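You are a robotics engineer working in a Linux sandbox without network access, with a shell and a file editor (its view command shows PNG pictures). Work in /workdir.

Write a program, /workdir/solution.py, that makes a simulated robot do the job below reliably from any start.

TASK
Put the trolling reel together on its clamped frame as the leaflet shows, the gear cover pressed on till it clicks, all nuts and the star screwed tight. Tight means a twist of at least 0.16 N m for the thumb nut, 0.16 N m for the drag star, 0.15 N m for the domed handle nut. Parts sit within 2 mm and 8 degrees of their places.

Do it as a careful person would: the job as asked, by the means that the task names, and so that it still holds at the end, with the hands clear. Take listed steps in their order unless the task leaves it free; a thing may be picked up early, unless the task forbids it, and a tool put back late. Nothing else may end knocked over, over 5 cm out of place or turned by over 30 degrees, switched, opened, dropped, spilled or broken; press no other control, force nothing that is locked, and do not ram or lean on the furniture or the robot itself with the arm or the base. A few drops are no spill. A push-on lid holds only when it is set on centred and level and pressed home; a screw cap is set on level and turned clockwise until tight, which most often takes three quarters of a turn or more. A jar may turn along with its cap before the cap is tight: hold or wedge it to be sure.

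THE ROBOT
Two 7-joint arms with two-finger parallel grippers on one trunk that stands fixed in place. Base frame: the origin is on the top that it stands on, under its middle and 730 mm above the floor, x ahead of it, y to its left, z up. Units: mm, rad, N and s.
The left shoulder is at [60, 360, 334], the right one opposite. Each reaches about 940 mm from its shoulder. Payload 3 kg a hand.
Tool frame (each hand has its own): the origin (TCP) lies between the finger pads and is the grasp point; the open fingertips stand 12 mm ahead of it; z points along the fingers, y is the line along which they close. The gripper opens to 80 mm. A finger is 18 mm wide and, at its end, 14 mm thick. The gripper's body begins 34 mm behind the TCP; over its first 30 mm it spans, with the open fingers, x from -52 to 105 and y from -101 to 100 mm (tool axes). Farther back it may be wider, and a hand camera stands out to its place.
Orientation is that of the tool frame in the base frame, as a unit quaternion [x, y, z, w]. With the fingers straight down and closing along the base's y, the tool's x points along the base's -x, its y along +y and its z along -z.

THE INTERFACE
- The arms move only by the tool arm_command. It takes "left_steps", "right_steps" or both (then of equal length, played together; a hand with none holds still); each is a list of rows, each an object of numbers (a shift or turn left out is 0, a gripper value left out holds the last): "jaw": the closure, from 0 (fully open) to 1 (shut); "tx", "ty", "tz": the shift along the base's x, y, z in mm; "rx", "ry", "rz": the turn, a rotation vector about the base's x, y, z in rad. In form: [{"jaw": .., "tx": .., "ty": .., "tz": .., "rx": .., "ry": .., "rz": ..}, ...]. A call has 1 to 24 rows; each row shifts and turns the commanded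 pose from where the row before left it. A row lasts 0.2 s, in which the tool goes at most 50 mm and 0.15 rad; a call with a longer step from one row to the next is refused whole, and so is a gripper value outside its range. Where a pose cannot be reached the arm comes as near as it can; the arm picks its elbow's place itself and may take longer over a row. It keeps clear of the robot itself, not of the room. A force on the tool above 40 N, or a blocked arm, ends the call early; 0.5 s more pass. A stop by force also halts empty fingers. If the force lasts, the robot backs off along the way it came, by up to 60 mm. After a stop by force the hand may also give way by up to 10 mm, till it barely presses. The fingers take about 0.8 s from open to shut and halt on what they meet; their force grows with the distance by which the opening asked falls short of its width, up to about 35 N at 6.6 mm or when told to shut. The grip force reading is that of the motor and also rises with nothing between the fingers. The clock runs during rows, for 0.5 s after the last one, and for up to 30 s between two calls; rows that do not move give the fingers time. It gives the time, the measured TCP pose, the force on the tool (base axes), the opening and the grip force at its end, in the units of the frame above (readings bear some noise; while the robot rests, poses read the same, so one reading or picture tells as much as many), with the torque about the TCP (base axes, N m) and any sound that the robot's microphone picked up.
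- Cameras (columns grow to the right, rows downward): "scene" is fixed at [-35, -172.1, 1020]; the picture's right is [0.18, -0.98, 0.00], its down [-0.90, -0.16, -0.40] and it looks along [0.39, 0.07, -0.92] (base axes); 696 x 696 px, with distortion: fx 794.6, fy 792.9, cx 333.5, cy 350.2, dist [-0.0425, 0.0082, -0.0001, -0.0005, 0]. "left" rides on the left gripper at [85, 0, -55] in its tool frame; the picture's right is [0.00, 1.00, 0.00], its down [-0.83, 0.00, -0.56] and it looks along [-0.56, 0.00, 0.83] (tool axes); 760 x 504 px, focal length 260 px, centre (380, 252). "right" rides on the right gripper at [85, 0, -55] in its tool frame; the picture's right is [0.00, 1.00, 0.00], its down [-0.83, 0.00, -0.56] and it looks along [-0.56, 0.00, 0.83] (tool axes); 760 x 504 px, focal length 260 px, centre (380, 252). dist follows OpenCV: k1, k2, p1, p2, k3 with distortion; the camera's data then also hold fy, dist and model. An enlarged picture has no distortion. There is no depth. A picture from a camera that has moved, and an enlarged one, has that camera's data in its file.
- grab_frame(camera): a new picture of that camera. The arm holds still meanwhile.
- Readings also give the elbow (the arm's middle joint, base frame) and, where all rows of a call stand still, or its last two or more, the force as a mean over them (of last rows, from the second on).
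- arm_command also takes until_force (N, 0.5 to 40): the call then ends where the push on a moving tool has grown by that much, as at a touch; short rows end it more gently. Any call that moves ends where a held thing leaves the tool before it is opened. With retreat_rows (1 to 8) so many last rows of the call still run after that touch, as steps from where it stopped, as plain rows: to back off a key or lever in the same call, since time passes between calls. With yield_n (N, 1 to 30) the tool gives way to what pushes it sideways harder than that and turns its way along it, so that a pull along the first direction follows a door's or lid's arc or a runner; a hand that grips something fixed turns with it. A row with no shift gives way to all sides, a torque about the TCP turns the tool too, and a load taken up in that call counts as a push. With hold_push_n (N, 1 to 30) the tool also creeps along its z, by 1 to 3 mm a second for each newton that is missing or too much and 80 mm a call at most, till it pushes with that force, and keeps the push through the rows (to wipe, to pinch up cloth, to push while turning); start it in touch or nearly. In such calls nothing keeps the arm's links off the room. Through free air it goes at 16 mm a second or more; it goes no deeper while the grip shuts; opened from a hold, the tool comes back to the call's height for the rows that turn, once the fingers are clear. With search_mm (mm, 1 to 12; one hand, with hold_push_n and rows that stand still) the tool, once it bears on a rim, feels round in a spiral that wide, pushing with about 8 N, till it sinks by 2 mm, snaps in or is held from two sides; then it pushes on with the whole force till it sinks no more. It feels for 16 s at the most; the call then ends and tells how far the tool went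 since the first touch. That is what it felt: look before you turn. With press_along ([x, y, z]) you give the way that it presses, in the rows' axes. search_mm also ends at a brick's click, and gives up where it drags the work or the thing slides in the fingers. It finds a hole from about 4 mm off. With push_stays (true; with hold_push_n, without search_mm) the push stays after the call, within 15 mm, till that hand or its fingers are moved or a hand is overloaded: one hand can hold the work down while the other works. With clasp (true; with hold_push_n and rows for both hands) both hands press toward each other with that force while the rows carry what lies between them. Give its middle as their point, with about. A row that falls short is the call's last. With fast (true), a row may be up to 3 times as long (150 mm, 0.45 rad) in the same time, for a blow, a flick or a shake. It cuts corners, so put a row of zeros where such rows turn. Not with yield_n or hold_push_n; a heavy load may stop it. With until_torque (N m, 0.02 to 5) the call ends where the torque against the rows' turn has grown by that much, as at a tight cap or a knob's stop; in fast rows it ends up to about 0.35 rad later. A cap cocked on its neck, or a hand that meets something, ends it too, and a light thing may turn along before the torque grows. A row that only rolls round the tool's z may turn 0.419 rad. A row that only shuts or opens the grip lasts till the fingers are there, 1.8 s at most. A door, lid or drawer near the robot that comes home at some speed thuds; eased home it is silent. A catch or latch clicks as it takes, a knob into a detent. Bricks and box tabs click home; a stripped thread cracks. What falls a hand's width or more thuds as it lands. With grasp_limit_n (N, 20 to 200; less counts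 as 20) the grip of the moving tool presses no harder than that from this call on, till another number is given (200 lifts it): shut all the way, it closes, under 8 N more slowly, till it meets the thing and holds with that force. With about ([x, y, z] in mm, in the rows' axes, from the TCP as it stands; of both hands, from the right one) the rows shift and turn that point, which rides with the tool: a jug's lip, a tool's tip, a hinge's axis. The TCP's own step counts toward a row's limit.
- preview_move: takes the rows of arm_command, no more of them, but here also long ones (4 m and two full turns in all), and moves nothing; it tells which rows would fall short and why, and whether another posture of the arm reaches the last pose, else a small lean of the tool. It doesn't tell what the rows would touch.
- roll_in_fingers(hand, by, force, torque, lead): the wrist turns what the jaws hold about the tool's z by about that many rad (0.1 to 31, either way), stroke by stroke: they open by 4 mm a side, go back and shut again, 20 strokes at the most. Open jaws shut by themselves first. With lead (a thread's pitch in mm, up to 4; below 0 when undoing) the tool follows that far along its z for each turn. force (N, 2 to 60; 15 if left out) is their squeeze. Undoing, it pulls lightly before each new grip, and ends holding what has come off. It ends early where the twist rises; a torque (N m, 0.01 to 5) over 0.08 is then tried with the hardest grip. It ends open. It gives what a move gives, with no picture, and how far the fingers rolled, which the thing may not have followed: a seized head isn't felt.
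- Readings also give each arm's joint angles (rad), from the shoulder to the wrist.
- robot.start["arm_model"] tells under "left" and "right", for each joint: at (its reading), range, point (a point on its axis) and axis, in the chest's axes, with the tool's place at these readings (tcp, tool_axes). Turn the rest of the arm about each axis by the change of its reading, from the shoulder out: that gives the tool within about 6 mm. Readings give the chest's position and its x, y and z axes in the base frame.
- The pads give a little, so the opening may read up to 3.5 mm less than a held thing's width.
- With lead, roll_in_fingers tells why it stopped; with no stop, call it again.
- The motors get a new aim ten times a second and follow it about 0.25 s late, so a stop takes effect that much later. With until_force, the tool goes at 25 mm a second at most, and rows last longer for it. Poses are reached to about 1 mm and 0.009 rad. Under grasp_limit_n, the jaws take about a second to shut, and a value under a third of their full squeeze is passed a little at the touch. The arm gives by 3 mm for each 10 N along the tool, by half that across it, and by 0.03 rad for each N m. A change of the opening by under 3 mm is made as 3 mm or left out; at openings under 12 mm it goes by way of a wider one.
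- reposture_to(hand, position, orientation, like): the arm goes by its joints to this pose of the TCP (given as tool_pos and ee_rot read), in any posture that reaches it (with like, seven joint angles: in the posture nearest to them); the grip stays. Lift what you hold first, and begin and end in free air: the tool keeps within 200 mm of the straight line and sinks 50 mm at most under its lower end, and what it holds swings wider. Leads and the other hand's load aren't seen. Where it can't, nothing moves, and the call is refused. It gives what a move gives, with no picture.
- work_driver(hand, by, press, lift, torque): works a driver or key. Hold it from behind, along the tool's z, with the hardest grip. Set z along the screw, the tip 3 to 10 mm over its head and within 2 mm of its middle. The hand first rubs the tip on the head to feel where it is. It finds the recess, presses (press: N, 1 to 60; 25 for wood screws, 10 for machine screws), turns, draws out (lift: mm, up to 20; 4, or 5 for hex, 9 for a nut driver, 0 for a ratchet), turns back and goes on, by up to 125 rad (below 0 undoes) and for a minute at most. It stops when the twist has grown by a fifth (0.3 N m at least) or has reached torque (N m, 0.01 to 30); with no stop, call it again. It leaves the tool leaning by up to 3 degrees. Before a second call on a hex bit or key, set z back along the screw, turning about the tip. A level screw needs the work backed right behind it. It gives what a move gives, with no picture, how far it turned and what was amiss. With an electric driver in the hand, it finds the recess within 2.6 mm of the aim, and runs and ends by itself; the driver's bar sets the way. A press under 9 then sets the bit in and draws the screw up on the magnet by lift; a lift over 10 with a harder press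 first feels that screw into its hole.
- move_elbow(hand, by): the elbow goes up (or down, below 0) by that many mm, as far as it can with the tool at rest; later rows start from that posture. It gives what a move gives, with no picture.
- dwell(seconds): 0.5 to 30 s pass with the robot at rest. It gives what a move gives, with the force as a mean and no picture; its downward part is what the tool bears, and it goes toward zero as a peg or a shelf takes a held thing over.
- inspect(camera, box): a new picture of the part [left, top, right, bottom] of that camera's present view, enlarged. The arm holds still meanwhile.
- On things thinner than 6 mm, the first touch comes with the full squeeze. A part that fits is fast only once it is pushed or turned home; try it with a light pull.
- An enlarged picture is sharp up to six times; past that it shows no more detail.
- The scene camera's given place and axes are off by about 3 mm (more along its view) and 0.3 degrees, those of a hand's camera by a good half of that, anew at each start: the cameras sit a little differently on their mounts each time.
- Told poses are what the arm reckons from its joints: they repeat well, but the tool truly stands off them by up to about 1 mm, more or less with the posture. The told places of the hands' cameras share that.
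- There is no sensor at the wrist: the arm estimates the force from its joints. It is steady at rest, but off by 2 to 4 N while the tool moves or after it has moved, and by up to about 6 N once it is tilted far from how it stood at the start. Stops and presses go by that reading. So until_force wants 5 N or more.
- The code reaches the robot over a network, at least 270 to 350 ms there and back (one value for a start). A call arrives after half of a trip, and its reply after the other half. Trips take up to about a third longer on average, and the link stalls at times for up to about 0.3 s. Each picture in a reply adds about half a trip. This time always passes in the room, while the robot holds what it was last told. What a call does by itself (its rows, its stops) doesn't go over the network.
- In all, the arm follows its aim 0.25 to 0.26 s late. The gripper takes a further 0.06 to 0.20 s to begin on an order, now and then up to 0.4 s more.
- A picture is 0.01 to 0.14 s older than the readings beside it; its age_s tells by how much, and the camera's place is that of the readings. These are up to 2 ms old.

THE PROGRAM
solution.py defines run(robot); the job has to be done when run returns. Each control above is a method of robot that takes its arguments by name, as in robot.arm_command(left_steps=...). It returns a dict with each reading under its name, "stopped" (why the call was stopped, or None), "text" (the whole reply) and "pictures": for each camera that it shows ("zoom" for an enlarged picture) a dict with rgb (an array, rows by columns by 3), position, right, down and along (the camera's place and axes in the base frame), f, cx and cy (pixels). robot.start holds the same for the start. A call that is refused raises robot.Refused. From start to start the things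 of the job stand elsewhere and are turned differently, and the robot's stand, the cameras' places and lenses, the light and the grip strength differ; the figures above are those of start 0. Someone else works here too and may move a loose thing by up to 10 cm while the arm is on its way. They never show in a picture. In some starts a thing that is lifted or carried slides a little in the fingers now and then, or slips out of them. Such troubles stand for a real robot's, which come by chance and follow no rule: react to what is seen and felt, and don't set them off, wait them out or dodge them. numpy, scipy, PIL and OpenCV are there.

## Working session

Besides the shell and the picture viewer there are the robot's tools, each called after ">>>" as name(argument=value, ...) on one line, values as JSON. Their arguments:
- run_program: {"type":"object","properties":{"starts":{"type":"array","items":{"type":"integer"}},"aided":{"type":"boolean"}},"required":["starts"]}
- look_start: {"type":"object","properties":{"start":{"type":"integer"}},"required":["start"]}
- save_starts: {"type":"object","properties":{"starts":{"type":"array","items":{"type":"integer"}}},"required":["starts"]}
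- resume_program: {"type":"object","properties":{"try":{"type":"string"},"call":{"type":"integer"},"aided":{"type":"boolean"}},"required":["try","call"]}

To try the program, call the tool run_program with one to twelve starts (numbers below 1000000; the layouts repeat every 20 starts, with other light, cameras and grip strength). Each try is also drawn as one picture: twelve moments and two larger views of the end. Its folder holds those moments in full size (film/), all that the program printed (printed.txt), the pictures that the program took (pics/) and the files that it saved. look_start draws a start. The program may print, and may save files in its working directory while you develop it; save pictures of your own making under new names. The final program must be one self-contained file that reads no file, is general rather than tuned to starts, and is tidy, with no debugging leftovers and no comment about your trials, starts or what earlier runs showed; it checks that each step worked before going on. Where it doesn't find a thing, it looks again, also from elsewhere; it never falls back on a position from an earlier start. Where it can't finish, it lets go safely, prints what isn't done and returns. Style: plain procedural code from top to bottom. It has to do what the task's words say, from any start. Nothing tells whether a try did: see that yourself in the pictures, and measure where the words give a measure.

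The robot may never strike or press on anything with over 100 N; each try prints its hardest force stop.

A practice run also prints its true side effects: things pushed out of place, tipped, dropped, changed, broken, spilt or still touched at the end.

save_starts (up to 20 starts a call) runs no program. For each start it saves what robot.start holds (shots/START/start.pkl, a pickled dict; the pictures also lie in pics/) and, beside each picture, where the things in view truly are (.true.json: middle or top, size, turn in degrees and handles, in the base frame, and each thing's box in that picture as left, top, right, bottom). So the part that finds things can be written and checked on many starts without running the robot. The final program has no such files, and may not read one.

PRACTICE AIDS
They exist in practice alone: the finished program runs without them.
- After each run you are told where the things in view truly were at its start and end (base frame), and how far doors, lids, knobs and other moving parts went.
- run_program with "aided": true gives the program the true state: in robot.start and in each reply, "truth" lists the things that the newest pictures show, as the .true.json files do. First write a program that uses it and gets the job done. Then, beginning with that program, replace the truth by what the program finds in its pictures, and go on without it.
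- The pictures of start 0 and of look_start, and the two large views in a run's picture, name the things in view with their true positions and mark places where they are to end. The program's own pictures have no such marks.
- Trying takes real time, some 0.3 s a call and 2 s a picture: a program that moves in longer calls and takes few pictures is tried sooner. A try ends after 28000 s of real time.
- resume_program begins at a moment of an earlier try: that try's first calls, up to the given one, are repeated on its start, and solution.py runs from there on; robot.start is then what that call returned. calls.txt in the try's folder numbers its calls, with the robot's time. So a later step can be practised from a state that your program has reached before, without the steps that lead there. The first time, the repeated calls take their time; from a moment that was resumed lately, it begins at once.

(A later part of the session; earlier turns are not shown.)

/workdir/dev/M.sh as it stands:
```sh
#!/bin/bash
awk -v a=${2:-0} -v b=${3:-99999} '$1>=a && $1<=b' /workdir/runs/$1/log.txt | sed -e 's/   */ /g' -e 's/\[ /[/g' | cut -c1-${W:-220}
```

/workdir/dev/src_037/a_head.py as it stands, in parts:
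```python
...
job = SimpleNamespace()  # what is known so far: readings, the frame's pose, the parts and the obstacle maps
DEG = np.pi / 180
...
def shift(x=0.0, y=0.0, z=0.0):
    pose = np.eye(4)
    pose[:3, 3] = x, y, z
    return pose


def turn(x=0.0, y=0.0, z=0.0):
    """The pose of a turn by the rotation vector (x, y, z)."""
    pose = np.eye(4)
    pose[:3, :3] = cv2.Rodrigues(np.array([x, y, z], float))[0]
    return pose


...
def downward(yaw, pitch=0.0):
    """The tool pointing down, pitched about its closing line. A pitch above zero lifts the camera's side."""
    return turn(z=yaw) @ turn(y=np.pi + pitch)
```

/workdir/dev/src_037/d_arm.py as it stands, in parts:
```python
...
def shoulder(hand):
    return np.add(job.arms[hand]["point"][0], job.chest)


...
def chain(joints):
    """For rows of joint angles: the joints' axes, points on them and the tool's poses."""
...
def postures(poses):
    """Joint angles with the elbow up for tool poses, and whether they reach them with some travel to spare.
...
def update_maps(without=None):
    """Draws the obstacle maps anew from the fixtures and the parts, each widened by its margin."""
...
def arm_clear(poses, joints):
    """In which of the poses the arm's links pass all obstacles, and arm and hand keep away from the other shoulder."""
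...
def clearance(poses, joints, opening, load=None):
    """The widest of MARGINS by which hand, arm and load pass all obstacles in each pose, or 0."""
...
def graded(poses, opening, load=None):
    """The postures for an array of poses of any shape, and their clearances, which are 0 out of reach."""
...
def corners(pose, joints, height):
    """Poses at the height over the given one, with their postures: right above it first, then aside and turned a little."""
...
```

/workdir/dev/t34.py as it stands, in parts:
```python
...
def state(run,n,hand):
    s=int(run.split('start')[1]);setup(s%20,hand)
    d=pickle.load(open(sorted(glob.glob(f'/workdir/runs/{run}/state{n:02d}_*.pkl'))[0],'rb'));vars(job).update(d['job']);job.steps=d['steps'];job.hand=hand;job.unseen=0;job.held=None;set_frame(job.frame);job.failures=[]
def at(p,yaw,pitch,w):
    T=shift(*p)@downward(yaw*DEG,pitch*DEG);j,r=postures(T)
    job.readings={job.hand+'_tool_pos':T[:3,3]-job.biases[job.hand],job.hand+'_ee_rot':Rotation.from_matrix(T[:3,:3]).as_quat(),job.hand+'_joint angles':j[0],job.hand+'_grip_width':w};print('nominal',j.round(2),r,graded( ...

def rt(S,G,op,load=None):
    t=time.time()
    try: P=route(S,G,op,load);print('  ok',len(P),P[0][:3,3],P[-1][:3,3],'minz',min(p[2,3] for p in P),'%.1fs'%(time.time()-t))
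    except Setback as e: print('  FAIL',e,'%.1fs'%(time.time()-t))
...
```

```bash
cd /workdir; grep -n SETBACK runs/037_start155/log.txt | head -20 | cut -c1-200; ls runs/037_start155/*.pkl; grep -n SETBACK runs/037_start150/log.txt | head -8 | cut -c1-220;  grep -n SETBACK runs/037_start166/log.txt | head -30 | cut -c1-220
```

```text
222:601 SETBACK do_step do_step/bring/<genexpr>/fetch/put_on/travel/_drop : dropped on purpose
240:660 SETBACK do_step do_step/bring/<genexpr>/fetch/examine : the thumb nut is not where it was seen
395:1063 SETBACK do_step do_step/bring/<genexpr>/fetch/take/_drop : dropped on purpose
457:1218 SETBACK do_step do_step/bring/<genexpr>/fetch/take/_drop : dropped on purpose
493:1333 SETBACK do_step do_step/bring/<genexpr>/fetch/take/_drop : dropped on purpose
524:1420 SETBACK do_step do_step/bring/<genexpr>/fetch/take/_drop : dropped on purpose
698:1882 SETBACK do_step do_step/bring/<genexpr>/fetch/take/_drop : dropped on purpose
702:1888 SETBACK do_step do_step/bring/catch_up/hunt/use/park/travel_to_best : the hand found no place to go to
705:1916 SETBACK do_step do_step/bring : the sleeve was not found
708:1920 SETBACK do_step do_step/bring/catch_up/survey/use/park/travel_to_best : the hand found no place to go to
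711:1942 SETBACK do_step do_step/bring/catch_up/survey/use/park/travel_to_best : the hand found no place to go to
714:1962 SETBACK do_step do_step/bring/catch_up/survey/use/park/travel_to_best : the hand found no place to go to
717:1987 SETBACK do_step do_step/bring/catch_up/survey/use/park/travel_to_best : the hand found no place to go to
720:2013 SETBACK do_step do_step/bring/catch_up/survey/use/park/travel_to_best : the hand found no place to go to
723:2036 SETBACK do_step do_step/bring/catch_up/survey/use/park/travel_to_best : the hand found no place to go to
726:2060 SETBACK do_step do_step/bring/catch_up/survey/use/park/travel_to_best : the hand found no place to go to
729:2085 SETBACK do_step do_step/bring/catch_up/survey/use/park/travel_to_best : the hand found no place to go to
732:2110 SETBACK do_step do_step/bring/catch_up/survey/use/park/travel_to_best : the hand found no place to go to
735:2132 SETBACK park park/travel_to_best : the hand found no place to go to
738:2156 SETBACK park park/travel_to_best : the hand found no place to go to
runs/037_start155/state00_81.pkl
runs/037_start155/state01_122.pkl
runs/037_start155/state02_159.pkl
runs/037_start155/state03_197.pkl
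runs/037_start155/state04_237.pkl
runs/037_start155/state05_275.pkl
runs/037_start155/state06_456.pkl
runs/037_start155/state07_496.pkl
runs/037_start155/state08_577.pkl
runs/037_start155/state09_750.pkl
runs/037_start155/state10_792.pkl
runs/037_start155/state11_831.pkl
runs/037_start155/state12_874.pkl
16:62 SETBACK get_ready get_ready/calibrate/travel_to_best/travel/travel : the hand was stopped: stopped in row 2 (right hand): the arm was blocked (upper arm on the other arm); the commanded pose is now the measured one
19:66 SETBACK get_ready get_ready/find_frame/park/travel_to_best : the hand found no place to go to
22:81 SETBACK get_ready get_ready/find_frame/park/travel_to_best : the hand found no place to go to
25:95 SETBACK get_ready get_ready/find_frame/park/travel_to_best : the hand found no place to go to
28:110 SETBACK get_ready get_ready/find_frame/park/travel_to_best : the hand found no place to go to
141:472 SETBACK do_step do_step/bring/<genexpr>/fetch/take/_drop : dropped on purpose
308:911 SETBACK do_step do_step/bring/<genexpr>/fetch/put_on/travel/_drop : dropped on purpose
360:1078 SETBACK do_step o_step/bring/<genexpr>/fetch/put_on/travel/travel/route/passable_share : the hand cannot reach its goal
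67:241 SETBACK clear_the_way clear_the_way/fetch/set_aside/travel/_drop : dropped on purpose
83:305 SETBACK do_step do_step/bring/<genexpr>/fetch/examine : the foot is not where it was seen
97:352 SETBACK do_step do_step/bring : the foot was not found
223:739 SETBACK do_step do_step/bring/<genexpr>/fetch/examine : the pillar is not where it was seen
289:914 SETBACK do_step do_step/bring/<genexpr>/fetch/take/_drop : dropped on purpose
341:1075 SETBACK clear_the_way clear_the_way/fetch/set_aside/travel/travel : the hand was stopped: stopped in row 1 (right hand): the arm was blocked (arm near the robot's body); the commanded pose is now the measured on
345:1080 SETBACK set_aside set_aside/travel/travel : the hand was stopped: stopped in row 1 (right hand): the arm was blocked (arm near the robot's body); the commanded pose is now the measured one
349:1083 SETBACK set_aside set_aside/travel/travel : the hand was stopped: stopped in row 2 (right hand): the arm was blocked (arm near the robot's body); the commanded pose is now the measured one
353:1086 SETBACK set_aside set_aside/travel/travel : the hand was stopped: stopped in row 1 (right hand): the arm was blocked (arm near the robot's body); the commanded pose is now the measured one
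357:1089 SETBACK set_aside set_aside/travel/travel : the hand was stopped: stopped in row 1 (right hand): the arm was blocked (arm near the robot's body); the commanded pose is now the measured one
363:1093 SETBACK set_aside set_aside/travel/travel : the hand was stopped: stopped in row 1 (right hand): the arm was blocked (arm near the robot's body); the commanded pose is now the measured one
382:1150 SETBACK clear_the_way clear_the_way/fetch/examine : the domed nut is not where it was seen
411:1307 SETBACK clear_the_way clear_the_way/fetch/examine : the domed nut is not where it was seen
456:1485 SETBACK clear_the_way clear_the_way/fetch/examine : the domed nut is not where it was seen
531:1764 SETBACK do_step do_step/bring/<genexpr>/fetch/take/_drop : dropped on purpose
563:1882 SETBACK do_step do_step/bring/<genexpr>/fetch/take/_drop : dropped on purpose
684:2277 SETBACK do_step do_step/bring/<genexpr>/fetch/put_on/travel/_drop : dropped on purpose
705:2352 SETBACK do_step do_step/bring/<genexpr>/fetch/examine : the thumb nut is not where it was seen
738:2454 SETBACK do_step do_step/bring/<genexpr>/fetch/take/_drop : dropped on purpose
776:2543 SETBACK do_step o_step/bring/<genexpr>/fetch/put_on/travel/travel/route/passable_share : the hand cannot reach its goal
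861:2749 SETBACK do_step do_step/bring/<genexpr>/fetch/examine : the thumb nut is not where it was seen
898:2906 SETBACK do_step do_step/bring/<genexpr>/fetch/examine : the thumb nut is not where it was seen
920:3002 SETBACK do_step do_step/bring/<genexpr>/fetch/examine : the thumb nut is not where it was seen
951:3134 SETBACK do_step do_step/bring/<genexpr>/fetch/examine : the thumb nut is not where it was seen
972:3238 SETBACK do_step do_step/bring/<genexpr>/fetch/examine : the thumb nut is not where it was seen
1005:3387 SETBACK do_step do_step/bring/<genexpr>/fetch/examine : the thumb nut is not where it was seen
1024:3492 SETBACK do_step do_step/bring/<genexpr>/fetch/examine : the thumb nut is not where it was seen
1058:3654 SETBACK do_step do_step/bring/<genexpr>/fetch/examine : the thumb nut is not where it was seen
1084:3781 SETBACK do_step do_step/bring/<genexpr>/fetch/examine : the thumb nut is not where it was seen
1334:3843 SETBACK do_step do_step/bring/catch_up/survey/look/travel_to_best : the hand found no place to go to
```

```bash
cd /workdir; W=200 dev/M.sh 037_start155 1790 1945; echo; W=200 dev/M.sh 037_start150 0 135
```

```text
1790 . r arm [276.4 157.1 20.6] y14.9 t0.3 F [-0.7 1.5 0.2] Tz0.13 w 30.7 q3 0.58 q7 1.44 
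1792 . r arm until_for=20 [275.9 157.5 44.5] y14.9 t0.3 F [-0.6 -0.8 -1.7] Tz-0.07 w 30.7 q3 0.62 q7 1.41 
1792 take steel washer hover0.97 all0.92 d[-0. -0.1 -0.8] w30.7/32.0 cpu0.2
1795 . r arm [276.3 157.2 180.7] y14.9 t0.3 F [-0.3 0. -0.8] Tz-0.19 w 30.7 q3 0.90 q7 1.22 
1797 . r arm [370.6 -27.3 180.7] y-59.5 t0.1 F [0.1 2. 0.9] Tz-0.03 w 30.7 q3 0.75 q7 1.83 
1798 . r arm [369.4 -26.1 179.2] y-60.5 t0.1 F [-0.1 -0.3 1.2] Tz0.06 w 30.7 q3 0.75 q7 1.86 
1798 has_slid steel washer False d[-0.9 -1.4 -1.1] r[-0.1 0.3 0. ] tight0.76 loose0.86 d[-4.3 -1.3 1. ] r[-0.1 0.2 0.6] o46 cpu1.0
1801 . r arm [370.8 -25.2 171.4] y-60.0 t0.5 F [-1.1 0. 0.6] Tz0.15 w 30.7 q3 0.75 q7 1.89 
1804 . r arm until_for=7 [371.3 -25.1 153.4] y-59.9 t0.5 F [-1.2 1. 2.2] Tz0.11 w 30.7 q3 0.73 q7 1.94 stopped in row 12 (right hand): UF; ~ now lies on the row's line, as far along as 
1809 . r arm hold_push=10 search_mm=3 [372.3 -25.2 121. ] y-59.9 t1.1 F [-1.4 0.3 0.7] Tz0.13 w 30.4 q3 0.68 q7 2.04 the right tool went since the first touch: [0.2, -0.1, -32.3] | stopped in row 3 (r
1811 . r arm [372.3 -25.2 121.1] y-59.9 t1.1 F [-1. -0.1 0.3] Tz0.11 w 38.6 q3 0.68 q7 2.04 
1812 . r arm [372.1 -25.6 143.2] y-59.9 t1.1 F [-0.7 0.1 -1.4] Tz-0.12 w 38.6 q3 0.72 q7 1.96 
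1814 . r arm [372. -25.5 142.8] y-59.9 t1.1 F [-0.8 0.1 -1.2] Tz-0.12 w 79.5 q3 0.72 q7 1.96 
1815 . r arm [375.8 -35.9 161.1] y-59.9 t0.1 F [-0.7 1. -1.8] Tz-0.19 w 79.5 q3 0.73 q7 1.87 
1819 . r arm [380.1 -26. 160.2] y-0.0 t0.1 F [-1.4 0.4 -1.3] Tz0.10 w 79.5 q3 0.75 q7 0.87 
1819 seen_on_reel steel washer off[-0.5 -0.7 -0. ] [369.2 -27.2 109. ] y-74.5 t0.1 s0.87 next0.69 o47 black drag washer[369.0, -26.0, 107.0]y-106.0t0; steel washer[370.0, -26.0, 110.0]y-152.0t0; cpu0.
1819 do_step DONE steel washer real4000 cpu15.4
1819 == STEP 12 sleeve call 874
1819 plan_for sleeve left yaw45 pitch10 open30 cost6.9 spotNone cpu3.1
1830 . r arm [131.9 -758.8 391.9] y-81.7 t0.1 F [1. -0.4 1.2] Tz-0.10 w 79.5 q3 -0.31 q7 0.17 
1831 . r arm [94.9 -758.3 400.1] y-85.1 t0.4 F [0.5 -0.1 -0.2] Tz0.12 w 79.5 q3 -0.35 q7 0.16 
1839 . l arm [638.5 366.7 345.5] y55.2 t0.2 F [1.4 0.4 -0.2] Tz-0.04 w 79.9 q3 0.30 q7 0.97 
1845 . l arm [305.1 -296. 222.5] y30.2 t0.2 F [0.3 0.1 -1.1] Tz-0.09 w 79.9 q3 0.65 q7 1.98 
1847 . l arm [304.2 -295.4 87.5] y30.1 t0.3 F [0.1 -0.8 -0.1] Tz-0.17 w 79.9 q3 0.44 q7 1.99 
1850 . l arm [303.8 -295.2 110.1] y30.1 t0.2 F [0.4 -0.2 -0.7] Tz-0.07 w 79.9 q3 0.46 q7 1.98 
1856 . l arm [242.8 -331.9 110.3] y-150.2 t14.7 F [0.2 0.9 -0.6] Tz-0.04 w 79.9 q3 1.05 q7 -0.97 
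1857 . l mov [242.8 -331.6 110.3] y-150.1 t14.7 F [-0.5 0.1 -0.6] Tz-0.16 w 79.9 q3 0.84 q7 -1.09 left OOR: row 1
1858 . l arm [243.3 -330.6 65.7] y-150.2 t15.1 F [0. 0.1 -0.3] Tz-0.10 w 79.9 q3 0.80 q7 -1.09 
1858 examine sleeve [240.8 -331.8 8. ] y-7.3 t0.0 up1.0 [0.87] o48 cpu4.3
1858 plan_for sleeve left yaw240 pitch-10 open30 cost5.8 spotNone cpu3.4
1866 . l arm [243.6 -330.6 65.9] y-150.2 t15.1 F [0.3 -0.2 -0.1] Tz-0.10 w 29.7 q3 0.80 q7 -1.09 
1868 . l arm [241.7 -331.4 50.6] y-127.2 t10.1 F [0.4 0.2 0.4] Tz-0.04 w 29.7 q3 0.64 q7 -0.64 
1870 . l mov [242.1 -331.2 49.9] y-127.1 t10.2 F [0. -0.2 0.6] Tz-0.10 w 29.7 q3 0.30 q7 -0.89 left OOR: row 1
1871 . l arm [241.7 -331.1 48.3] y-127.6 t10.1 F [0.4 -0.5 0.5] Tz-0.18 w 29.7 q3 0.30 q7 -0.90 
1874 . l arm until_for=7 [241.7 -331.3 24.4] y-127.6 t10.1 F [0.2 -0.6 0.7] Tz-0.03 w 29.7 q3 0.29 q7 -0.90 
1875 . l arm [241.7 -331.2 24.3] y-127.6 t10.1 F [0.1 -0.6 0.8] Tz-0.03 w 14.2 q3 0.29 q7 -0.90 
1877 . l arm until_for=20 [241.6 -330.8 49.6] y-127.6 t10.1 F [-0.5 -1.3 -1.6] Tz-0.22 w 14.2 q3 0.30 q7 -0.90 
1877 take sleeve hover0.96 all0.84 d[0.3 -0.3 -0.5] w14.2/16.0 cpu0.4
1879 . l arm [241. -330.6 83.3] y-127.6 t10.1 F [0.5 -0.3 -1.4] Tz-0.09 w 14.2 q3 0.59 q7 -0.71 
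1879 DROP ON PURPOSE sleeve [241. -330.6 83.3]
1880 . l arm [241.2 -330.8 83.2] y-127.6 t10.1 F [0.3 -0.2 -1.1] Tz-0.06 w 26.1 q3 0.59 q7 -0.71 
1882 . l arm [241.3 -330.5 93.2] y-127.6 t10.1 F [0.3 0.6 -1.2] Tz-0.03 w 0.0 q3 0.66 q7 -0.67 
1882 SETBACK do_step do_step/bring/<genexpr>/fetch/take/_drop : dropped on purpose
1886 . l arm [241.3 -330.5 93.2] y-127.6 t10.1 F [0.3 0.5 -1.3] Tz-0.02 w 23.1 q3 0.66 q7 -0.67 
1888 . l arm [241.9 -331. 115.5] y-127.6 t10.1 F [-0.1 -0.6 -1.7] Tz-0.10 w 23.1 q3 0.80 q7 -0.61 
1888 recover lost[('sleeve', array([240.6, -331.3, 84.4]))] cpu0.2
1888 SETBACK do_step do_step/bring/catch_up/hunt/use/park/travel_to_best : the hand found no place to go to
1916 . l arm [241.6 -330.9 139.7] y-127.6 t10.1 F [0.6 -1.4 -1.5] Tz-0.27 w 23.1 q3 0.92 q7 -0.56 
1916 recover lost[] cpu0.0
1916 SETBACK do_step do_step/bring : the sleeve was not found
1920 . l arm [241.8 -330.5 164.5] y-127.6 t10.1 F [0.3 0.4 0. ] Tz-0.17 w 23.1 q3 1.00 q7 -0.54 
1920 recover lost[] cpu0.0
1920 SETBACK do_step do_step/bring/catch_up/survey/use/park/travel_to_best : the hand found no place to go to
1942 . l arm [241.3 -330.8 189.4] y-127.6 t10.1 F [0.2 0.1 -0.4] Tz-0.18 w 23.1 q3 1.02 q7 -0.55 
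1942 recover lost[] cpu0.0
1942 SETBACK do_step do_step/bring/catch_up/survey/use/park/travel_to_best : the hand found no place to go to

6 . l arm [381.5 702.2 404.5] y60.0 t0.3 F [1.5 0.8 0.1] Tz0.07 w 79.9 q3 -0.47 q7 0.35 
9 . l arm [95. 758.3 399.5] y85.1 t0.3 F [1.6 -0.1 1.3] Tz0.14 w 79.9 q3 -0.66 q7 0.36 
14 . r arm [95.7 -759.2 400. ] y-84.9 t0.2 F [-0.2 0.4 -1.2] Tz0.09 w 79.9 q3 -0.42 q7 0.21 
19 . r arm [351.6 -420.2 423.6] y-60.1 t15.0 F [0.4 -0.2 -0.5] Tz-0.02 w 79.9 q3 0.14 q7 0.62 
23 . r arm [351.1 -120.8 422.5] y-60.2 t14.7 F [-0.1 -1.5 -0.4] Tz0.03 w 79.9 q3 0.62 q7 1.17 
24 . r mov [351.4 -121.2 422.8] y-60.2 t14.8 F [-0.6 -1.1 0. ] Tz-0.04 w 79.9 q3 0.34 q7 1.36 right OOR: row 1
24 find_frame [340.5 -423.1 -0. ] y-0.1 t0.0[0.43, 0.25, 0.23, 0.27, 0.18] cpu3.2
34 . r arm [308.1 -819.9 393.6] y-96.0 t5.3 F [0.1 0.1 -0.2] Tz-0.03 w 79.9 q3 -0.50 q7 0.58 
37 . r arm [-193.7 -902.6 349.9] y-114.7 t0.2 F [-0.3 -1. -1.2] Tz0.02 w 79.9 q3 -0.95 q7 -0.15 
44 . l arm [681.3 474. 400.9] y10.7 t0.4 F [0.3 0.7 0.4] Tz0.02 w 79.9 q3 -0.27 q7 -0.03 
50 . l arm [403.1 -346.6 256.4] y-64.4 t0.3 F [1. 0.8 0. ] Tz-0.10 w 79.9 q3 0.19 q7 0.04 
51 . l arm [327.3 -385.2 240. ] y-70.6 t0.1 F [0. 1.1 0. ] Tz-0.07 w 79.9 q3 0.21 q7 0.05 
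58 . l arm [326.3 -385.6 239.6] y140.0 t0.1 F [0. -1.2 -0.3] Tz0.00 w 79.9 q3 0.51 q7 -2.48 
58 PREVIEW l [327. -385.5 140. ] y139.7 t0.0 left hand would fall short: row 2, 3, 4 (row 2: the arm would meet the other arm; short by 11.0 mm and 0.0 rad; no clear posture reaches the last pose from
62 . l arm [312.9 -385.9 229.2] y138.5 t1.5 F [-0.5 0.9 0.4] Tz0.10 w 79.9 q3 0.71 q7 -2.45 the left forearm leant on something, up to 27 N | stopped in row 2 (right hand): the arm was blocked (upper 
62 SETBACK get_ready get_ready/calibrate/travel_to_best/travel/travel : the hand was stopped: stopped in row 2 (right hand): the arm was blocked (upper arm on the other arm); the commanded pose is now
66 . l arm [311.7 -386.6 253.6] y138.6 t1.6 F [-0.9 -1. -0.7] Tz0.09 w 79.9 q3 0.70 q7 -2.48 the right upper arm leant on something, up to 5 N
66 recover lost[] cpu0.0
66 SETBACK get_ready get_ready/find_frame/park/travel_to_best : the hand found no place to go to
81 . l arm [310.6 -384.2 278.1] y138.5 t1.4 F [-0.2 -0.5 0.1] Tz0.10 w 79.9 q3 0.59 q7 -2.52 
81 recover lost[] cpu0.0
81 SETBACK get_ready get_ready/find_frame/park/travel_to_best : the hand found no place to go to
95 . l arm [310.7 -384.2 278.2] y138.6 t1.4 F [0. -0.2 0. ] Tz0.11 w 79.9 q3 0.59 q7 -2.52 left OOR: row 1 (row 1: the arm is stretched; short by 7.0 mm and 0.0 rad)
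95 recover lost[] cpu0.0
95 SETBACK get_ready get_ready/find_frame/park/travel_to_best : the hand found no place to go to
110 . l arm [310.6 -382. 289.7] y138.6 t1.3 F [-0.4 0.7 0.3] Tz0.03 w 79.9 q3 0.55 q7 -2.53 left OOR: row 3 (row 3: the arm is stretched; short by 7.0 mm and 0.0 rad)
110 recover lost[] cpu0.0
110 SETBACK get_ready get_ready/find_frame/park/travel_to_best : the hand found no place to go to
127 . l arm [308. -380.5 301.8] y138.4 t1.2 F [0. 0.9 0.5] Tz0.11 w 79.9 q3 0.41 q7 -2.56 left OOR: row 3 (row 3: the arm is stretched; short by 7.0 mm and 0.0 rad)
127 recover lost[] cpu0.0
135 . l arm [708.7 401.8 427.5] y-74.5 t0.8 F [-0.2 -0.4 -0.3] Tz-0.12 w 79.9 q3 0.05 q7 -1.36 
```

```bash
cd /workdir; W=200 dev/M.sh 037_start166 1030 1105; cat dev/t15.py; cat dev/src/b_smap.py
```

```text
1044 . r arm [293.2 -189.1 65.6] y60.2 t15.1 F [-1.6 0.5 -0.2] Tz-0.01 w 79.9 q3 0.67 q7 -0.14 
1047 . r arm [265. -134.9 38.4] y90.1 t30.2 F [1.2 0.1 0. ] Tz-0.06 w 79.9 q3 0.68 q7 0.02 
1047 examine steel washer [264.5 -237.9 8. ] y1.3 t0.1 up1.0 [0.84] o19 cpu1.3
1047 plan_for steel washer right yaw120 pitch10 open46 cost15.9 spot[388.4 -175.8 0. ] cpu7.6
1059 . r arm [265. -134.9 38.2] y89.9 t30.1 F [1.2 0.1 -0.2] Tz-0.07 w 45.9 q3 0.68 q7 0.02 
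1061 . r arm [263.1 -237.4 46.1] y121.6 t9.7 F [0.1 1.7 -1.2] Tz0.02 w 45.9 q3 0.43 q7 -0.37 
1063 . r arm [264.7 -236.5 45.7] y120.9 t10.1 F [-0.7 1.7 -1.5] Tz-0.06 w 45.9 q3 0.43 q7 -0.35 
1064 . r arm [264.2 -237.6 45.5] y121.4 t10.1 F [-1. 2.2 -0.9] Tz0.06 w 45.9 q3 0.43 q7 -0.35 
1065 . r arm [264.4 -236.5 46.5] y121.4 t10.1 F [-0.9 1.6 -1.3] Tz0.00 w 45.9 q3 0.43 q7 -0.36 
1068 . r arm until_for=7 [263.6 -237.1 21.7] y120.9 t10.1 F [-1. 0.8 0.8] Tz0.04 w 45.9 q3 0.40 q7 -0.11 stopped in row 11 (right hand): UF; ~ now lies on the row's line, as far along as 
1070 . r arm [263.6 -237.2 21.8] y120.9 t10.1 F [-1.2 0.7 1.2] Tz0.04 w 30.0 q3 0.40 q7 -0.11 
1072 . r arm until_for=20 [263.3 -237.1 45.2] y120.9 t10.1 F [-0.6 2. -2.6] Tz-0.04 w 30.0 q3 0.42 q7 -0.33 
1072 take steel washer hover0.94 all0.78 d[-0.1 0.1 -0.3] w30.0/32.0 cpu0.2
1072 PREVIEW r [388.6 -174.8 49.1] y75.0 t10.0 right hand would fall short: row 1, 2, 3, 4, 5, 6, 7, 8 (row 1: the arm would meet the robot's body; short by 71.0 mm and 0.0 rad; another posture of the
1072 PREVIEW r [388.6 -174.8 49.1] y75.0 t10.0 right hand would fall short: row 1, 2, 3, 4, 5, 6, 7, 8 (row 1: joint 4 at its end (1 is at the shoulder); short by 67.0 mm and 0.0 rad; another posture 
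1075 . r arm [263.2 -237.5 45.8] y120.9 t10.1 F [-1.5 0.3 -1.1] Tz-0.09 w 30.0 q3 0.42 q7 -0.35 stopped in row 1 (right hand): the arm was blocked (arm near the robot's body); ~ is now the measured on
1075 SETBACK clear_the_way clear_the_way/fetch/set_aside/travel/travel : the hand was stopped: stopped in row 1 (right hand): the arm was blocked (arm near the robot's body); the commanded pose is now
1077 PREVIEW r [388.6 -176.8 49.1] y-75.0 t10.0 right hand would fall short: row 1, 2, 3, 4, 5, 6, 7, 8, 9 (row 1: the arm would meet the robot's body; short by 71.0 mm and 0.0 rad; another posture of
1077 PREVIEW r [388.6 -176.8 49.1] y-75.0 t10.0 right hand would fall short: row 1, 2, 3, 4, 5, 6, 7, 8, 9 (row 1: the arm would meet the robot's body; short by 71.0 mm and 0.0 rad; another posture of
1080 . r arm [263.2 -237.4 45.7] y120.9 t10.1 F [-0.6 1.1 -1.2] Tz-0.06 w 30.0 q3 0.42 q7 -0.35 stopped in row 1 (right hand): the arm was blocked (arm near the robot's body); ~ is now the measured on
1080 SETBACK set_aside set_aside/travel/travel : the hand was stopped: stopped in row 1 (right hand): the arm was blocked (arm near the robot's body); the commanded pose is now the measured one
1080 PREVIEW r [400. -264.7 57.1] y75.0 t10.0 right hand would fall short: row 1, 2, 3, 4, 5, 6, 7, 8 (row 1: the arm would meet the robot's body; short by 71.0 mm and 0.0 rad; another posture of the 
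1080 PREVIEW r [400. -264.7 57.1] y75.0 t10.0 right hand would fall short: row 1, 2, 3, 4, 5, 6, 7, 8 (row 1: the arm would meet the robot's body; short by 71.0 mm and 0.0 rad; another posture of the 
1083 . r arm [264.2 -237. 46.4] y120.9 t10.1 F [0.3 1. -1.4] Tz0.01 w 30.0 q3 0.42 q7 -0.36 stopped in row 2 (right hand): the arm was blocked (arm near the robot's body); ~ is now the measured one
1083 SETBACK set_aside set_aside/travel/travel : the hand was stopped: stopped in row 2 (right hand): the arm was blocked (arm near the robot's body); the commanded pose is now the measured one
1083 PREVIEW r [406.5 -674.7 57.1] y60.0 t10.0 right hand would fall short: row 1, 2, 3, 4, 5 (row 1: the arm would meet the robot's body; short by 71.0 mm and 0.0 rad; another posture of the arm reac
1083 PREVIEW r [406.5 -674.7 57.1] y60.0 t10.0 right hand would fall short: row 1, 2, 3, 4 (row 1: the arm would meet the robot's body; short by 71.0 mm and 0.0 rad; another posture of the arm reaches
1086 . r arm [264.2 -237. 46.3] y120.9 t10.1 F [-0.9 1.2 -0.1] Tz-0.10 w 30.0 q3 0.42 q7 -0.35 stopped in row 1 (right hand): the arm was blocked (arm near the robot's body); ~ is now the measured one
1086 SETBACK set_aside set_aside/travel/travel : the hand was stopped: stopped in row 1 (right hand): the arm was blocked (arm near the robot's body); the commanded pose is now the measured one
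1086 PREVIEW r [459.8 -303.9 57.1] y120.0 t10.0 right hand would fall short: row 1, 2, 3 (row 1: the arm would meet the robot's body; short by 71.0 mm and 0.0 rad; another posture of the arm reaches t
1086 PREVIEW r [459.8 -303.9 57.1] y120.0 t10.0 right hand would fall short: row 1, 2, 3 (row 1: the arm would meet the robot's body; short by 70.0 mm and 0.0 rad; another posture of the arm reaches t
1089 . r arm [264.7 -236.9 46.7] y120.9 t10.1 F [-0.7 1. -1.2] Tz-0.14 w 30.0 q3 0.42 q7 -0.36 stopped in row 1 (right hand): the arm was blocked (arm near the robot's body); ~ is now the measured one
1089 SETBACK set_aside set_aside/travel/travel : the hand was stopped: stopped in row 1 (right hand): the arm was blocked (arm near the robot's body); the commanded pose is now the measured one
1089 PREVIEW r [325.2 -596. 57.1] y60.0 t10.0 right hand would fall short: row 1, 2, 3, 4, 5, 6, 7, 8, 9, 10, 11, 12, 13 (row 1: joint 4 at its end (1 is at the shoulder); short by 107.0 mm and 0.0 ra
1089 PREVIEW r [325.2 -596. 57.1] y60.0 t10.0 right hand would fall short: row 1, 2, 3, 4, 5, 6, 7, 8, 9, 10, 11, 12, 13 (row 1: joint 4 at its end (1 is at the shoulder); short by 107.0 mm and 0.0 ra
1089 PREVIEW r [325.2 -596. 57.1] y60.0 t10.0 right hand would fall short: row 1, 2, 3, 4, 5, 6, 7, 8, 9, 10, 11, 12, 13 (row 1: the arm would meet the robot's body; short by 123.0 mm and 0.0 rad; ano
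1089 PREVIEW r [325.2 -596. 57.1] y60.0 t10.0 right hand would fall short: row 1, 2, 3, 4, 5, 6, 7, 8, 9, 10, 11, 12 (row 1: the arm would meet the robot's body; short by 123.0 mm and 0.0 rad; another
1093 . r arm [264.9 -236.9 46.8] y120.9 t10.1 F [-0.3 1.4 -2. ] Tz0.04 w 30.0 q3 0.42 q7 -0.36 stopped in row 1 (right hand): the arm was blocked (arm near the robot's body); ~ is now the measured one
1093 SETBACK set_aside set_aside/travel/travel : the hand was stopped: stopped in row 1 (right hand): the arm was blocked (arm near the robot's body); the commanded pose is now the measured one
1096 . r arm [317.7 -166.1 49.5] y90.1 t10.1 F [-0.8 -0.9 -1.8] Tz-0.02 w 30.0 q3 0.57 q7 -0.27 
1096 has_slid steel washer False d[-0.1 -1.4 1.3] r[0.6 0.4 0.1] tight0.84 loose0.85 d[-2.7 -1.5 3.7] r[0.3 -4. 0.2] o20 cpu0.8
1098 . r arm [317.5 -165.7 30.1] y89.7 t9.5 F [-1.7 0.2 0.1] Tz0.09 w 30.0 q3 0.48 q7 -0.13 
1099 . r arm [317.5 -165.8 29.9] y90.2 t9.3 F [-1. 0.7 0.1] Tz-0.03 w 30.0 q3 0.48 q7 -0.16 
1103 . r arm until_for=6 [317.5 -165.7 14. ] y90.2 t9.5 F [-0.6 -0.2 0.1] Tz0.09 w 30.0 q3 0.42 q7 -0.06 stopped in row 13 (right hand): UF; ~ now lies on the row's line, as far along as 
1104 . r arm [317.4 -165.6 14. ] y90.2 t9.5 F [-0.6 -0.1 0.3] Tz0.05 w 38.9 q3 0.42 q7 -0.06 
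from V import *
import pickle
def setup(n,hand='right'):
    st=pickle.load(open(f'/workdir/shots/{n}/start.pkl','rb'));job.robot.start=st;job.arms=st['arm_model'];job.chest=np.array(st['chest position']);job.hand=hand;job.readings=st
    job.frame=shift(340,FY.get(n,-25),0);job.ground,job.fixed=fixture_map([]),fixture_map(PEGS)
    job.parts=[];job.reel=[SimpleNamespace(kind='frame',pose=job.frame)];update_maps()


# ---------------------------------------------------------------------------------------------------- the workplace

MAP_CORNER, MAP_CELL, MAP_SHAPE = np.array([-300, -1200]), 2.0, (650, 1200)
# The furniture round the frame, in the frame's axes: left, right, front, back and height of each block.
FURNITURE = [(-140, 175, 95, 220, 8), (-140, 175, -360, -95, 8), (-140, 175, 295, 900, 8),  # boards
             (-130, 150, 318, 900, 40), (-10, 900, -900, -405, 180),  # the neighbour's things and the bench
             (-80, 80, -80, 80, 22), (-121, -89, -140, -131, 16), (-121, -89, -209, -200, 16)]  # frame's base, ribs
# Round fixtures: place, radius and height of the spool's stand, the pegs with their collars and the frame's clamps.
PEGS = [(110, -305, 20, 20), (145, 155, 3, 20), (75, 125, 3, 20), (75, 190, 3, 20),
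        *[(-10, y, *size) for y in (-235, -322) for size in ((4, 26), (8.5, 14))],
        *[(10, y, *size) for y in (125, 190) for size in ((4, 28), (8.5, 17))],
        *[(x * out, y * out, *size) for x in (-1, 1) for y in (-1, 1) for out, *size in ((44, 9.5, 34), (54, 9.5, 34), (50, 6.5, 40))]]
LEAFLETS = [(-276, 150), (440, 900)]  # each leans away from its foot, between two sides
LEAFLET_FOOT, LEAFLET_SLOPE, LEAFLET_TOP = 184, 1.73, 275


def cells(points):
    index = np.rint((points[..., :2] - MAP_CORNER) / MAP_CELL).astype(int)
    return index[..., 0].clip(0, MAP_SHAPE[0] - 1), index[..., 1].clip(0, MAP_SHAPE[1] - 1)


def widened(heights, margin):
    size = 2 * round(margin / MAP_CELL) + 1
    return cv2.dilate(heights, cv2.getStructuringElement(cv2.MORPH_ELLIPSE, (size, size)))


def map_spots():
    return (MAP_CORNER + MAP_CELL * grid(*map(np.arange, MAP_SHAPE))).reshape(*MAP_SHAPE, 2)


def robot_map():
    """The height of the robot's own post, mast and feet, and of the scene camera where that stands low."""
    spots, camera = map_spots(), job.robot.start["pictures"]["scene"]["position"]
    x, y = spots[..., 0], np.abs(spots[..., 1])
    column = np.hypot(x - 60, y - 360)
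    return np.select([(x < -10) & (y < 30), (norm(spots - camera[:2]) < 100) & (camera[2] < 750), column < 74,
                      (column < 96) | ((x < 50) & (np.abs(y - 360) < 98)), (norm(spots) < 35) | ((np.abs(x) < 72) & (y < 27)),
                      norm(spots) < 52], [900, 900, 420, 130, 108, 52]).astype(np.float32)


def fixture_map(pegs):
    """The height of all that stands fixed: the robot and the furniture round the frame."""
    x, y = np.moveaxis((map_spots() - job.frame[:2, 3]) @ job.frame[:2, :2], 2, 0)
    blocks = [(height, (x > left) & (x < right) & (y > front) & (y < back)) for left, right, front, back, height in FURNITURE]
    blocks += [(height, np.hypot(x - peg_x, y - peg_y) < radius) for peg_x, peg_y, radius, height in pegs]
    blocks += [(np.minimum((x - LEAFLET_FOOT) * LEAFLET_SLOPE, LEAFLET_TOP), (y > front) & (y < back)) for front, back in LEAFLETS]
    heights = robot_map()
    for height, where in blocks:
        np.maximum(heights, height * where, out=heights, casting="unsafe")
    return heights
```

```bash
cd /workdir/dev; export OMP_NUM_THREADS=1; cat > t71.py <<'E'
from t34 import *
state('037_start155',12,'left');job.parts=[p for p in job.parts if p.kind!='sleeve'];update_maps()
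T=at((241.9,-331,115.5),-127.6,-10,23)
side,foot=1,shoulder('left')[:2]
places=[(b,400,400) for b in (85,70,55,40,25)]
poses=[shift(*foot,h)@turn(z=side*b*DEG)@shift(x=o)@downward(0) for b,o,h in places]
print(graded(np.array(poses),23))
for G in poses[:2]: rt(T,G,23)
j=postures(T)[0][0]
for h in (120,160,200,240,300,350,400,450):
    c=corners(T,j,h);print(h,len(c),[np.round(p[:3,3]).tolist() for p,_ in c[:3]])
    if c:
        for G in poses[:1]:
            d=corners(G,postures(G)[0][0],h)[0]
            sw=np.linspace(c[0][1],d[1],30);P=chain(sw)[2];print(clearance(P,sw,23),arm_clear(P,sw).astype(int));print(np.round(P[::3,:3,3]).tolist())
print(job.barred,job.robot.start['pictures']['scene']['position'])
E
python3 t71.py
```

```text
nominal [[ 1.29  0.72 -0.    1.61  0.21  0.72 -1.09]] [ True] [0.]
(array([[-1.48, -0.5 ,  0.  ,  2.39,  0.  ,  1.25, -0.  ],
       [-1.22, -0.5 ,  0.  ,  2.39,  0.  ,  1.25, -0.  ],
       [-0.96, -0.5 , -0.  ,  2.39,  0.  ,  1.25, -0.  ],
       [-0.7 , -0.5 ,  0.  ,  2.39,  0.  ,  1.25, -0.  ],
       [-0.44, -0.5 ,  0.  ,  2.39,  0.  ,  1.25, -0.  ]]), array([16., 16., 16., 16., 16.]))
  FAIL there is no clear way for the hand 3.9s
  FAIL there is no clear way for the hand 3.3s
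120 26 [[286.0, -324.0, 120.0], [287.0, -327.0, 120.0], [321.0, -318.0, 120.0]]
[16. 16. 16. 16. 16.  2.  0.  0.  0.  0. 16. 16. 16. 16. 16. 16. 16. 16. 16. 16. 16. 16. 16. 16. 16. 16. 16. 16. 16. 16.] [1 1 1 1 1 1 1 1 1 1 1 1 1 1 1 1 1 1 1 1 1 1 1 1 1 1 1 1 1 1]
[[286.0, -324.0, 120.0], [456.0, -219.0, 167.0], [582.0, -72.0, 211.0], [656.0, 100.0, 251.0], [673.0, 280.0, 287.0], [637.0, 448.0, 318.0], [556.0, 590.0, 345.0], [442.0, 694.0, 367.0], [311.0, 754.0, 383.0], [178.0, 770.0, 395.0]]
160 26 [[286.0, -324.0, 160.0], [287.0, -327.0, 160.0], [321.0, -318.0, 160.0]]
[16. 16. 16. 16. 16. 16.  0.  4.  8.  0. 16. 16. 16. 16. 16. 16. 16. 16. 16. 16. 16. 16. 16. 16. 16. 16. 16. 16. 16. 16.] [1 1 1 1 1 1 1 1 1 1 1 1 1 1 1 1 1 1 1 1 1 1 1 1 1 1 1 1 1 1]
[[286.0, -324.0, 160.0], [454.0, -217.0, 202.0], [579.0, -69.0, 240.0], [651.0, 103.0, 275.0], [667.0, 281.0, 306.0], [631.0, 448.0, 333.0], [551.0, 589.0, 356.0], [439.0, 692.0, 374.0], [309.0, 752.0, 388.0], [177.0, 769.0, 397.0]]
200 23 [[286.0, -324.0, 200.0], [287.0, -327.0, 200.0], [321.0, -318.0, 200.0]]
[16. 16. 16. 16. 16. 16. 16. 16. 16. 16. 16. 16. 16. 16. 16. 16. 16. 16. 16. 16. 16. 16. 16. 16. 16. 16. 16. 16. 16. 16.] [1 1 1 1 1 1 1 1 1 1 1 1 1 1 1 1 1 1 1 1 1 1 1 1 1 1 1 1 1 1]
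[[286.0, -324.0, 200.0], [453.0, -215.0, 236.0], [576.0, -66.0, 270.0], [647.0, 105.0, 300.0], [662.0, 283.0, 326.0], [626.0, 448.0, 349.0], [547.0, 587.0, 368.0], [436.0, 690.0, 382.0], [308.0, 751.0, 392.0], [177.0, 768.0, 398.0]]
240 23 [[286.0, -324.0, 240.0], [287.0, -327.0, 240.0], [321.0, -318.0, 240.0]]
[16. 16. 16. 16. 16. 16. 16. 16. 16. 16. 16. 16. 16. 16. 16. 16. 16. 16. 16. 16. 16. 16. 16. 16. 16. 16. 16. 16. 16. 16.] [1 1 1 1 1 1 1 1 1 1 1 1 1 1 1 1 1 1 1 1 1 1 1 1 1 1 1 1 1 1]
[[286.0, -324.0, 240.0], [452.0, -213.0, 271.0], [574.0, -64.0, 300.0], [644.0, 107.0, 325.0], [658.0, 284.0, 347.0], [622.0, 448.0, 365.0], [543.0, 586.0, 380.0], [433.0, 689.0, 390.0], [306.0, 749.0, 397.0], [177.0, 768.0, 400.0]]
300 23 [[286.0, -324.0, 300.0], [287.0, -327.0, 300.0], [321.0, -318.0, 300.0]]
[16. 16. 16. 16. 16. 16. 16. 16. 16. 16. 16. 16. 16. 16. 16. 16. 16. 16. 16. 16. 16. 16. 16. 16. 16. 16. 16. 16. 16. 16.] [1 1 1 1 1 1 1 1 1 1 1 1 1 1 1 1 1 1 1 1 1 1 1 1 1 1 1 1 1 1]
[[286.0, -324.0, 300.0], [452.0, -212.0, 324.0], [572.0, -62.0, 345.0], [641.0, 110.0, 364.0], [655.0, 285.0, 379.0], [618.0, 448.0, 391.0], [540.0, 586.0, 399.0], [431.0, 687.0, 404.0], [305.0, 748.0, 405.0], [176.0, 767.0, 403.0]]
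350 24 [[286.0, -324.0, 350.0], [287.0, -327.0, 350.0], [321.0, -318.0, 350.0]]
[16. 16. 16. 16. 16. 16. 16. 16. 16. 16. 16. 16. 16. 16. 16. 16. 16. 16. 16. 16. 16. 16. 16. 16. 16. 16. 16. 16. 16. 16.] [1 1 1 1 1 1 1 1 1 1 1 1 1 1 1 1 1 1 1 1 1 1 1 1 1 1 1 1 1 1]
[[286.0, -324.0, 350.0], [452.0, -211.0, 368.0], [572.0, -61.0, 384.0], [640.0, 110.0, 397.0], [654.0, 286.0, 406.0], [617.0, 449.0, 413.0], [539.0, 586.0, 416.0], [430.0, 687.0, 416.0], [305.0, 748.0, 413.0], [176.0, 767.0, 406.0]]
400 26 [[286.0, -324.0, 400.0], [287.0, -327.0, 400.0], [321.0, -318.0, 400.0]]
[16. 16. 16. 16. 16. 16. 16. 16. 16. 16. 16. 16. 16. 16. 16. 16. 16. 16. 16. 16. 16. 16. 16. 16. 16. 16. 16. 16. 16. 16.] [1 1 1 1 1 1 1 1 1 1 1 1 1 1 1 1 1 1 1 1 1 1 1 1 1 1 1 1 1 1]
[[286.0, -324.0, 400.0], [452.0, -212.0, 413.0], [573.0, -61.0, 423.0], [641.0, 110.0, 431.0], [655.0, 286.0, 435.0], [618.0, 450.0, 437.0], [540.0, 587.0, 435.0], [430.0, 688.0, 430.0], [305.0, 749.0, 421.0], [176.0, 767.0, 410.0]]
450 24 [[286.0, -324.0, 450.0], [287.0, -327.0, 450.0], [321.0, -318.0, 450.0]]
[16. 16. 16. 16. 16. 16. 16. 16. 16. 16. 16. 16. 16. 16. 16. 16. 16. 16. 16. 16. 16. 16. 16. 16. 16. 16. 16. 16. 16. 16.] [1 1 1 1 1 1 1 1 1 1 1 1 1 1 1 1 1 1 1 1 1 1 1 1 1 1 1 1 1 1]
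[[286.0, -324.0, 450.0], [453.0, -212.0, 464.0], [574.0, -62.0, 475.0], [642.0, 110.0, 483.0], [657.0, 286.0, 488.0], [620.0, 450.0, 490.0], [541.0, 587.0, 488.0], [431.0, 689.0, 482.0], [305.0, 749.0, 473.0], [176.0, 768.0, 460.0]]
[('right', array([[  0.65,   0.26,   0.72, 223.42],
       [  0.17,  -0.97,   0.19, 142.38],
       [  0.74,  -0.  ,  -0.67,  50.64],
       [  0.  ,   0.  ,   0.  ,   1.  ]]))] [  92.    42.5 1022.1]
```

```bash
cd /workdir; grep -c . /dev/null; for f in runs/03[1357]_start*/log.txt runs/02[89]_start*/log.txt; do grep -H -i "leant\|blocked" $f | sed -e 's/   */ /g' | grep -v SETBACK | cut -c6-250 | sed 's/F \[.*q3/q3/' | head -3; done; ls runs/037_start150 | grep -v jpg; sed -n 20,32p runs/037_start150/calls.txt | cut -c1-300
```

```text
0
031_start97/log.txt:1315 . l arm [ 420.1 -204.1 42.7] y-61.5 t24.0 q3 0.17 q7 0.46 the left wrist leant on something, up to 16 N | stopped in row 4 (left hand): the arm was blocked; ~ is now the measured one
031_start97/log.txt:1316 . l arm [ 420.8 -203.5 41.4] y-61.7 t23.7 q3 0.18 q7 0.46 the left wrist leant on something, up to 8 N
037_start150/log.txt:62 . l arm [ 312.9 -385.9 229.2] y138.5 t1.5 q3 0.71 q7 -2.45 the left forearm leant on something, up to 27 N | stopped in row 2 (right hand): the arm was blocked (upper arm on the other arm); 
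037_start150/log.txt:66 . l arm [ 311.7 -386.6 253.6] y138.6 t1.6 q3 0.70 q7 -2.48 the right upper arm leant on something, up to 5 N
037_start166/log.txt:1075 . r arm [ 263.2 -237.5 45.8] y120.9 t10.1 q3 0.42 q7 -0.35 stopped in row 1 (right hand): the arm was blocked (arm near the robot's body); ~ is now the measured one
037_start166/log.txt:1080 . r arm [ 263.2 -237.4 45.7] y120.9 t10.1 q3 0.42 q7 -0.35 stopped in row 1 (right hand): the arm was blocked (arm near the robot's body); ~ is now the measured one
037_start166/log.txt:1083 . r arm [ 264.2 -237. 46.4] y120.9 t10.1 q3 0.42 q7 -0.36 stopped in row 2 (right hand): the arm was blocked (arm near the robot's body); ~ is now the measured one
028_start70/log.txt:927 . l arm [ 291. -323.5 104.5] y90.2 t45.1 q3 0.83 q7 1.56 stopped in row 1 (left hand): the arm was blocked (arm near the other arm); ~ is now the measured one
calls.txt
film
film.png
log.txt
pics
printed.txt
solution.py
state00_152.pkl
state01_256.pkl
state02_300.pkl
state03_342.pkl
state04_384.pkl
state05_454.pkl
state06_673.pkl
state07_716.pkl
20 51.6 s inspect
21 52.6 s preview_move
22 58.2 s arm_command
23 58.5 s inspect
24 59.4 s preview_move
25 59.9 s preview_move
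26 62.2 s arm_command
27 64.1 s dwell
28 65.8 s arm_command
29 79.2 s dwell
30 81.0 s arm_command
31 93.6 s dwell
32 94.7 s arm_command
```

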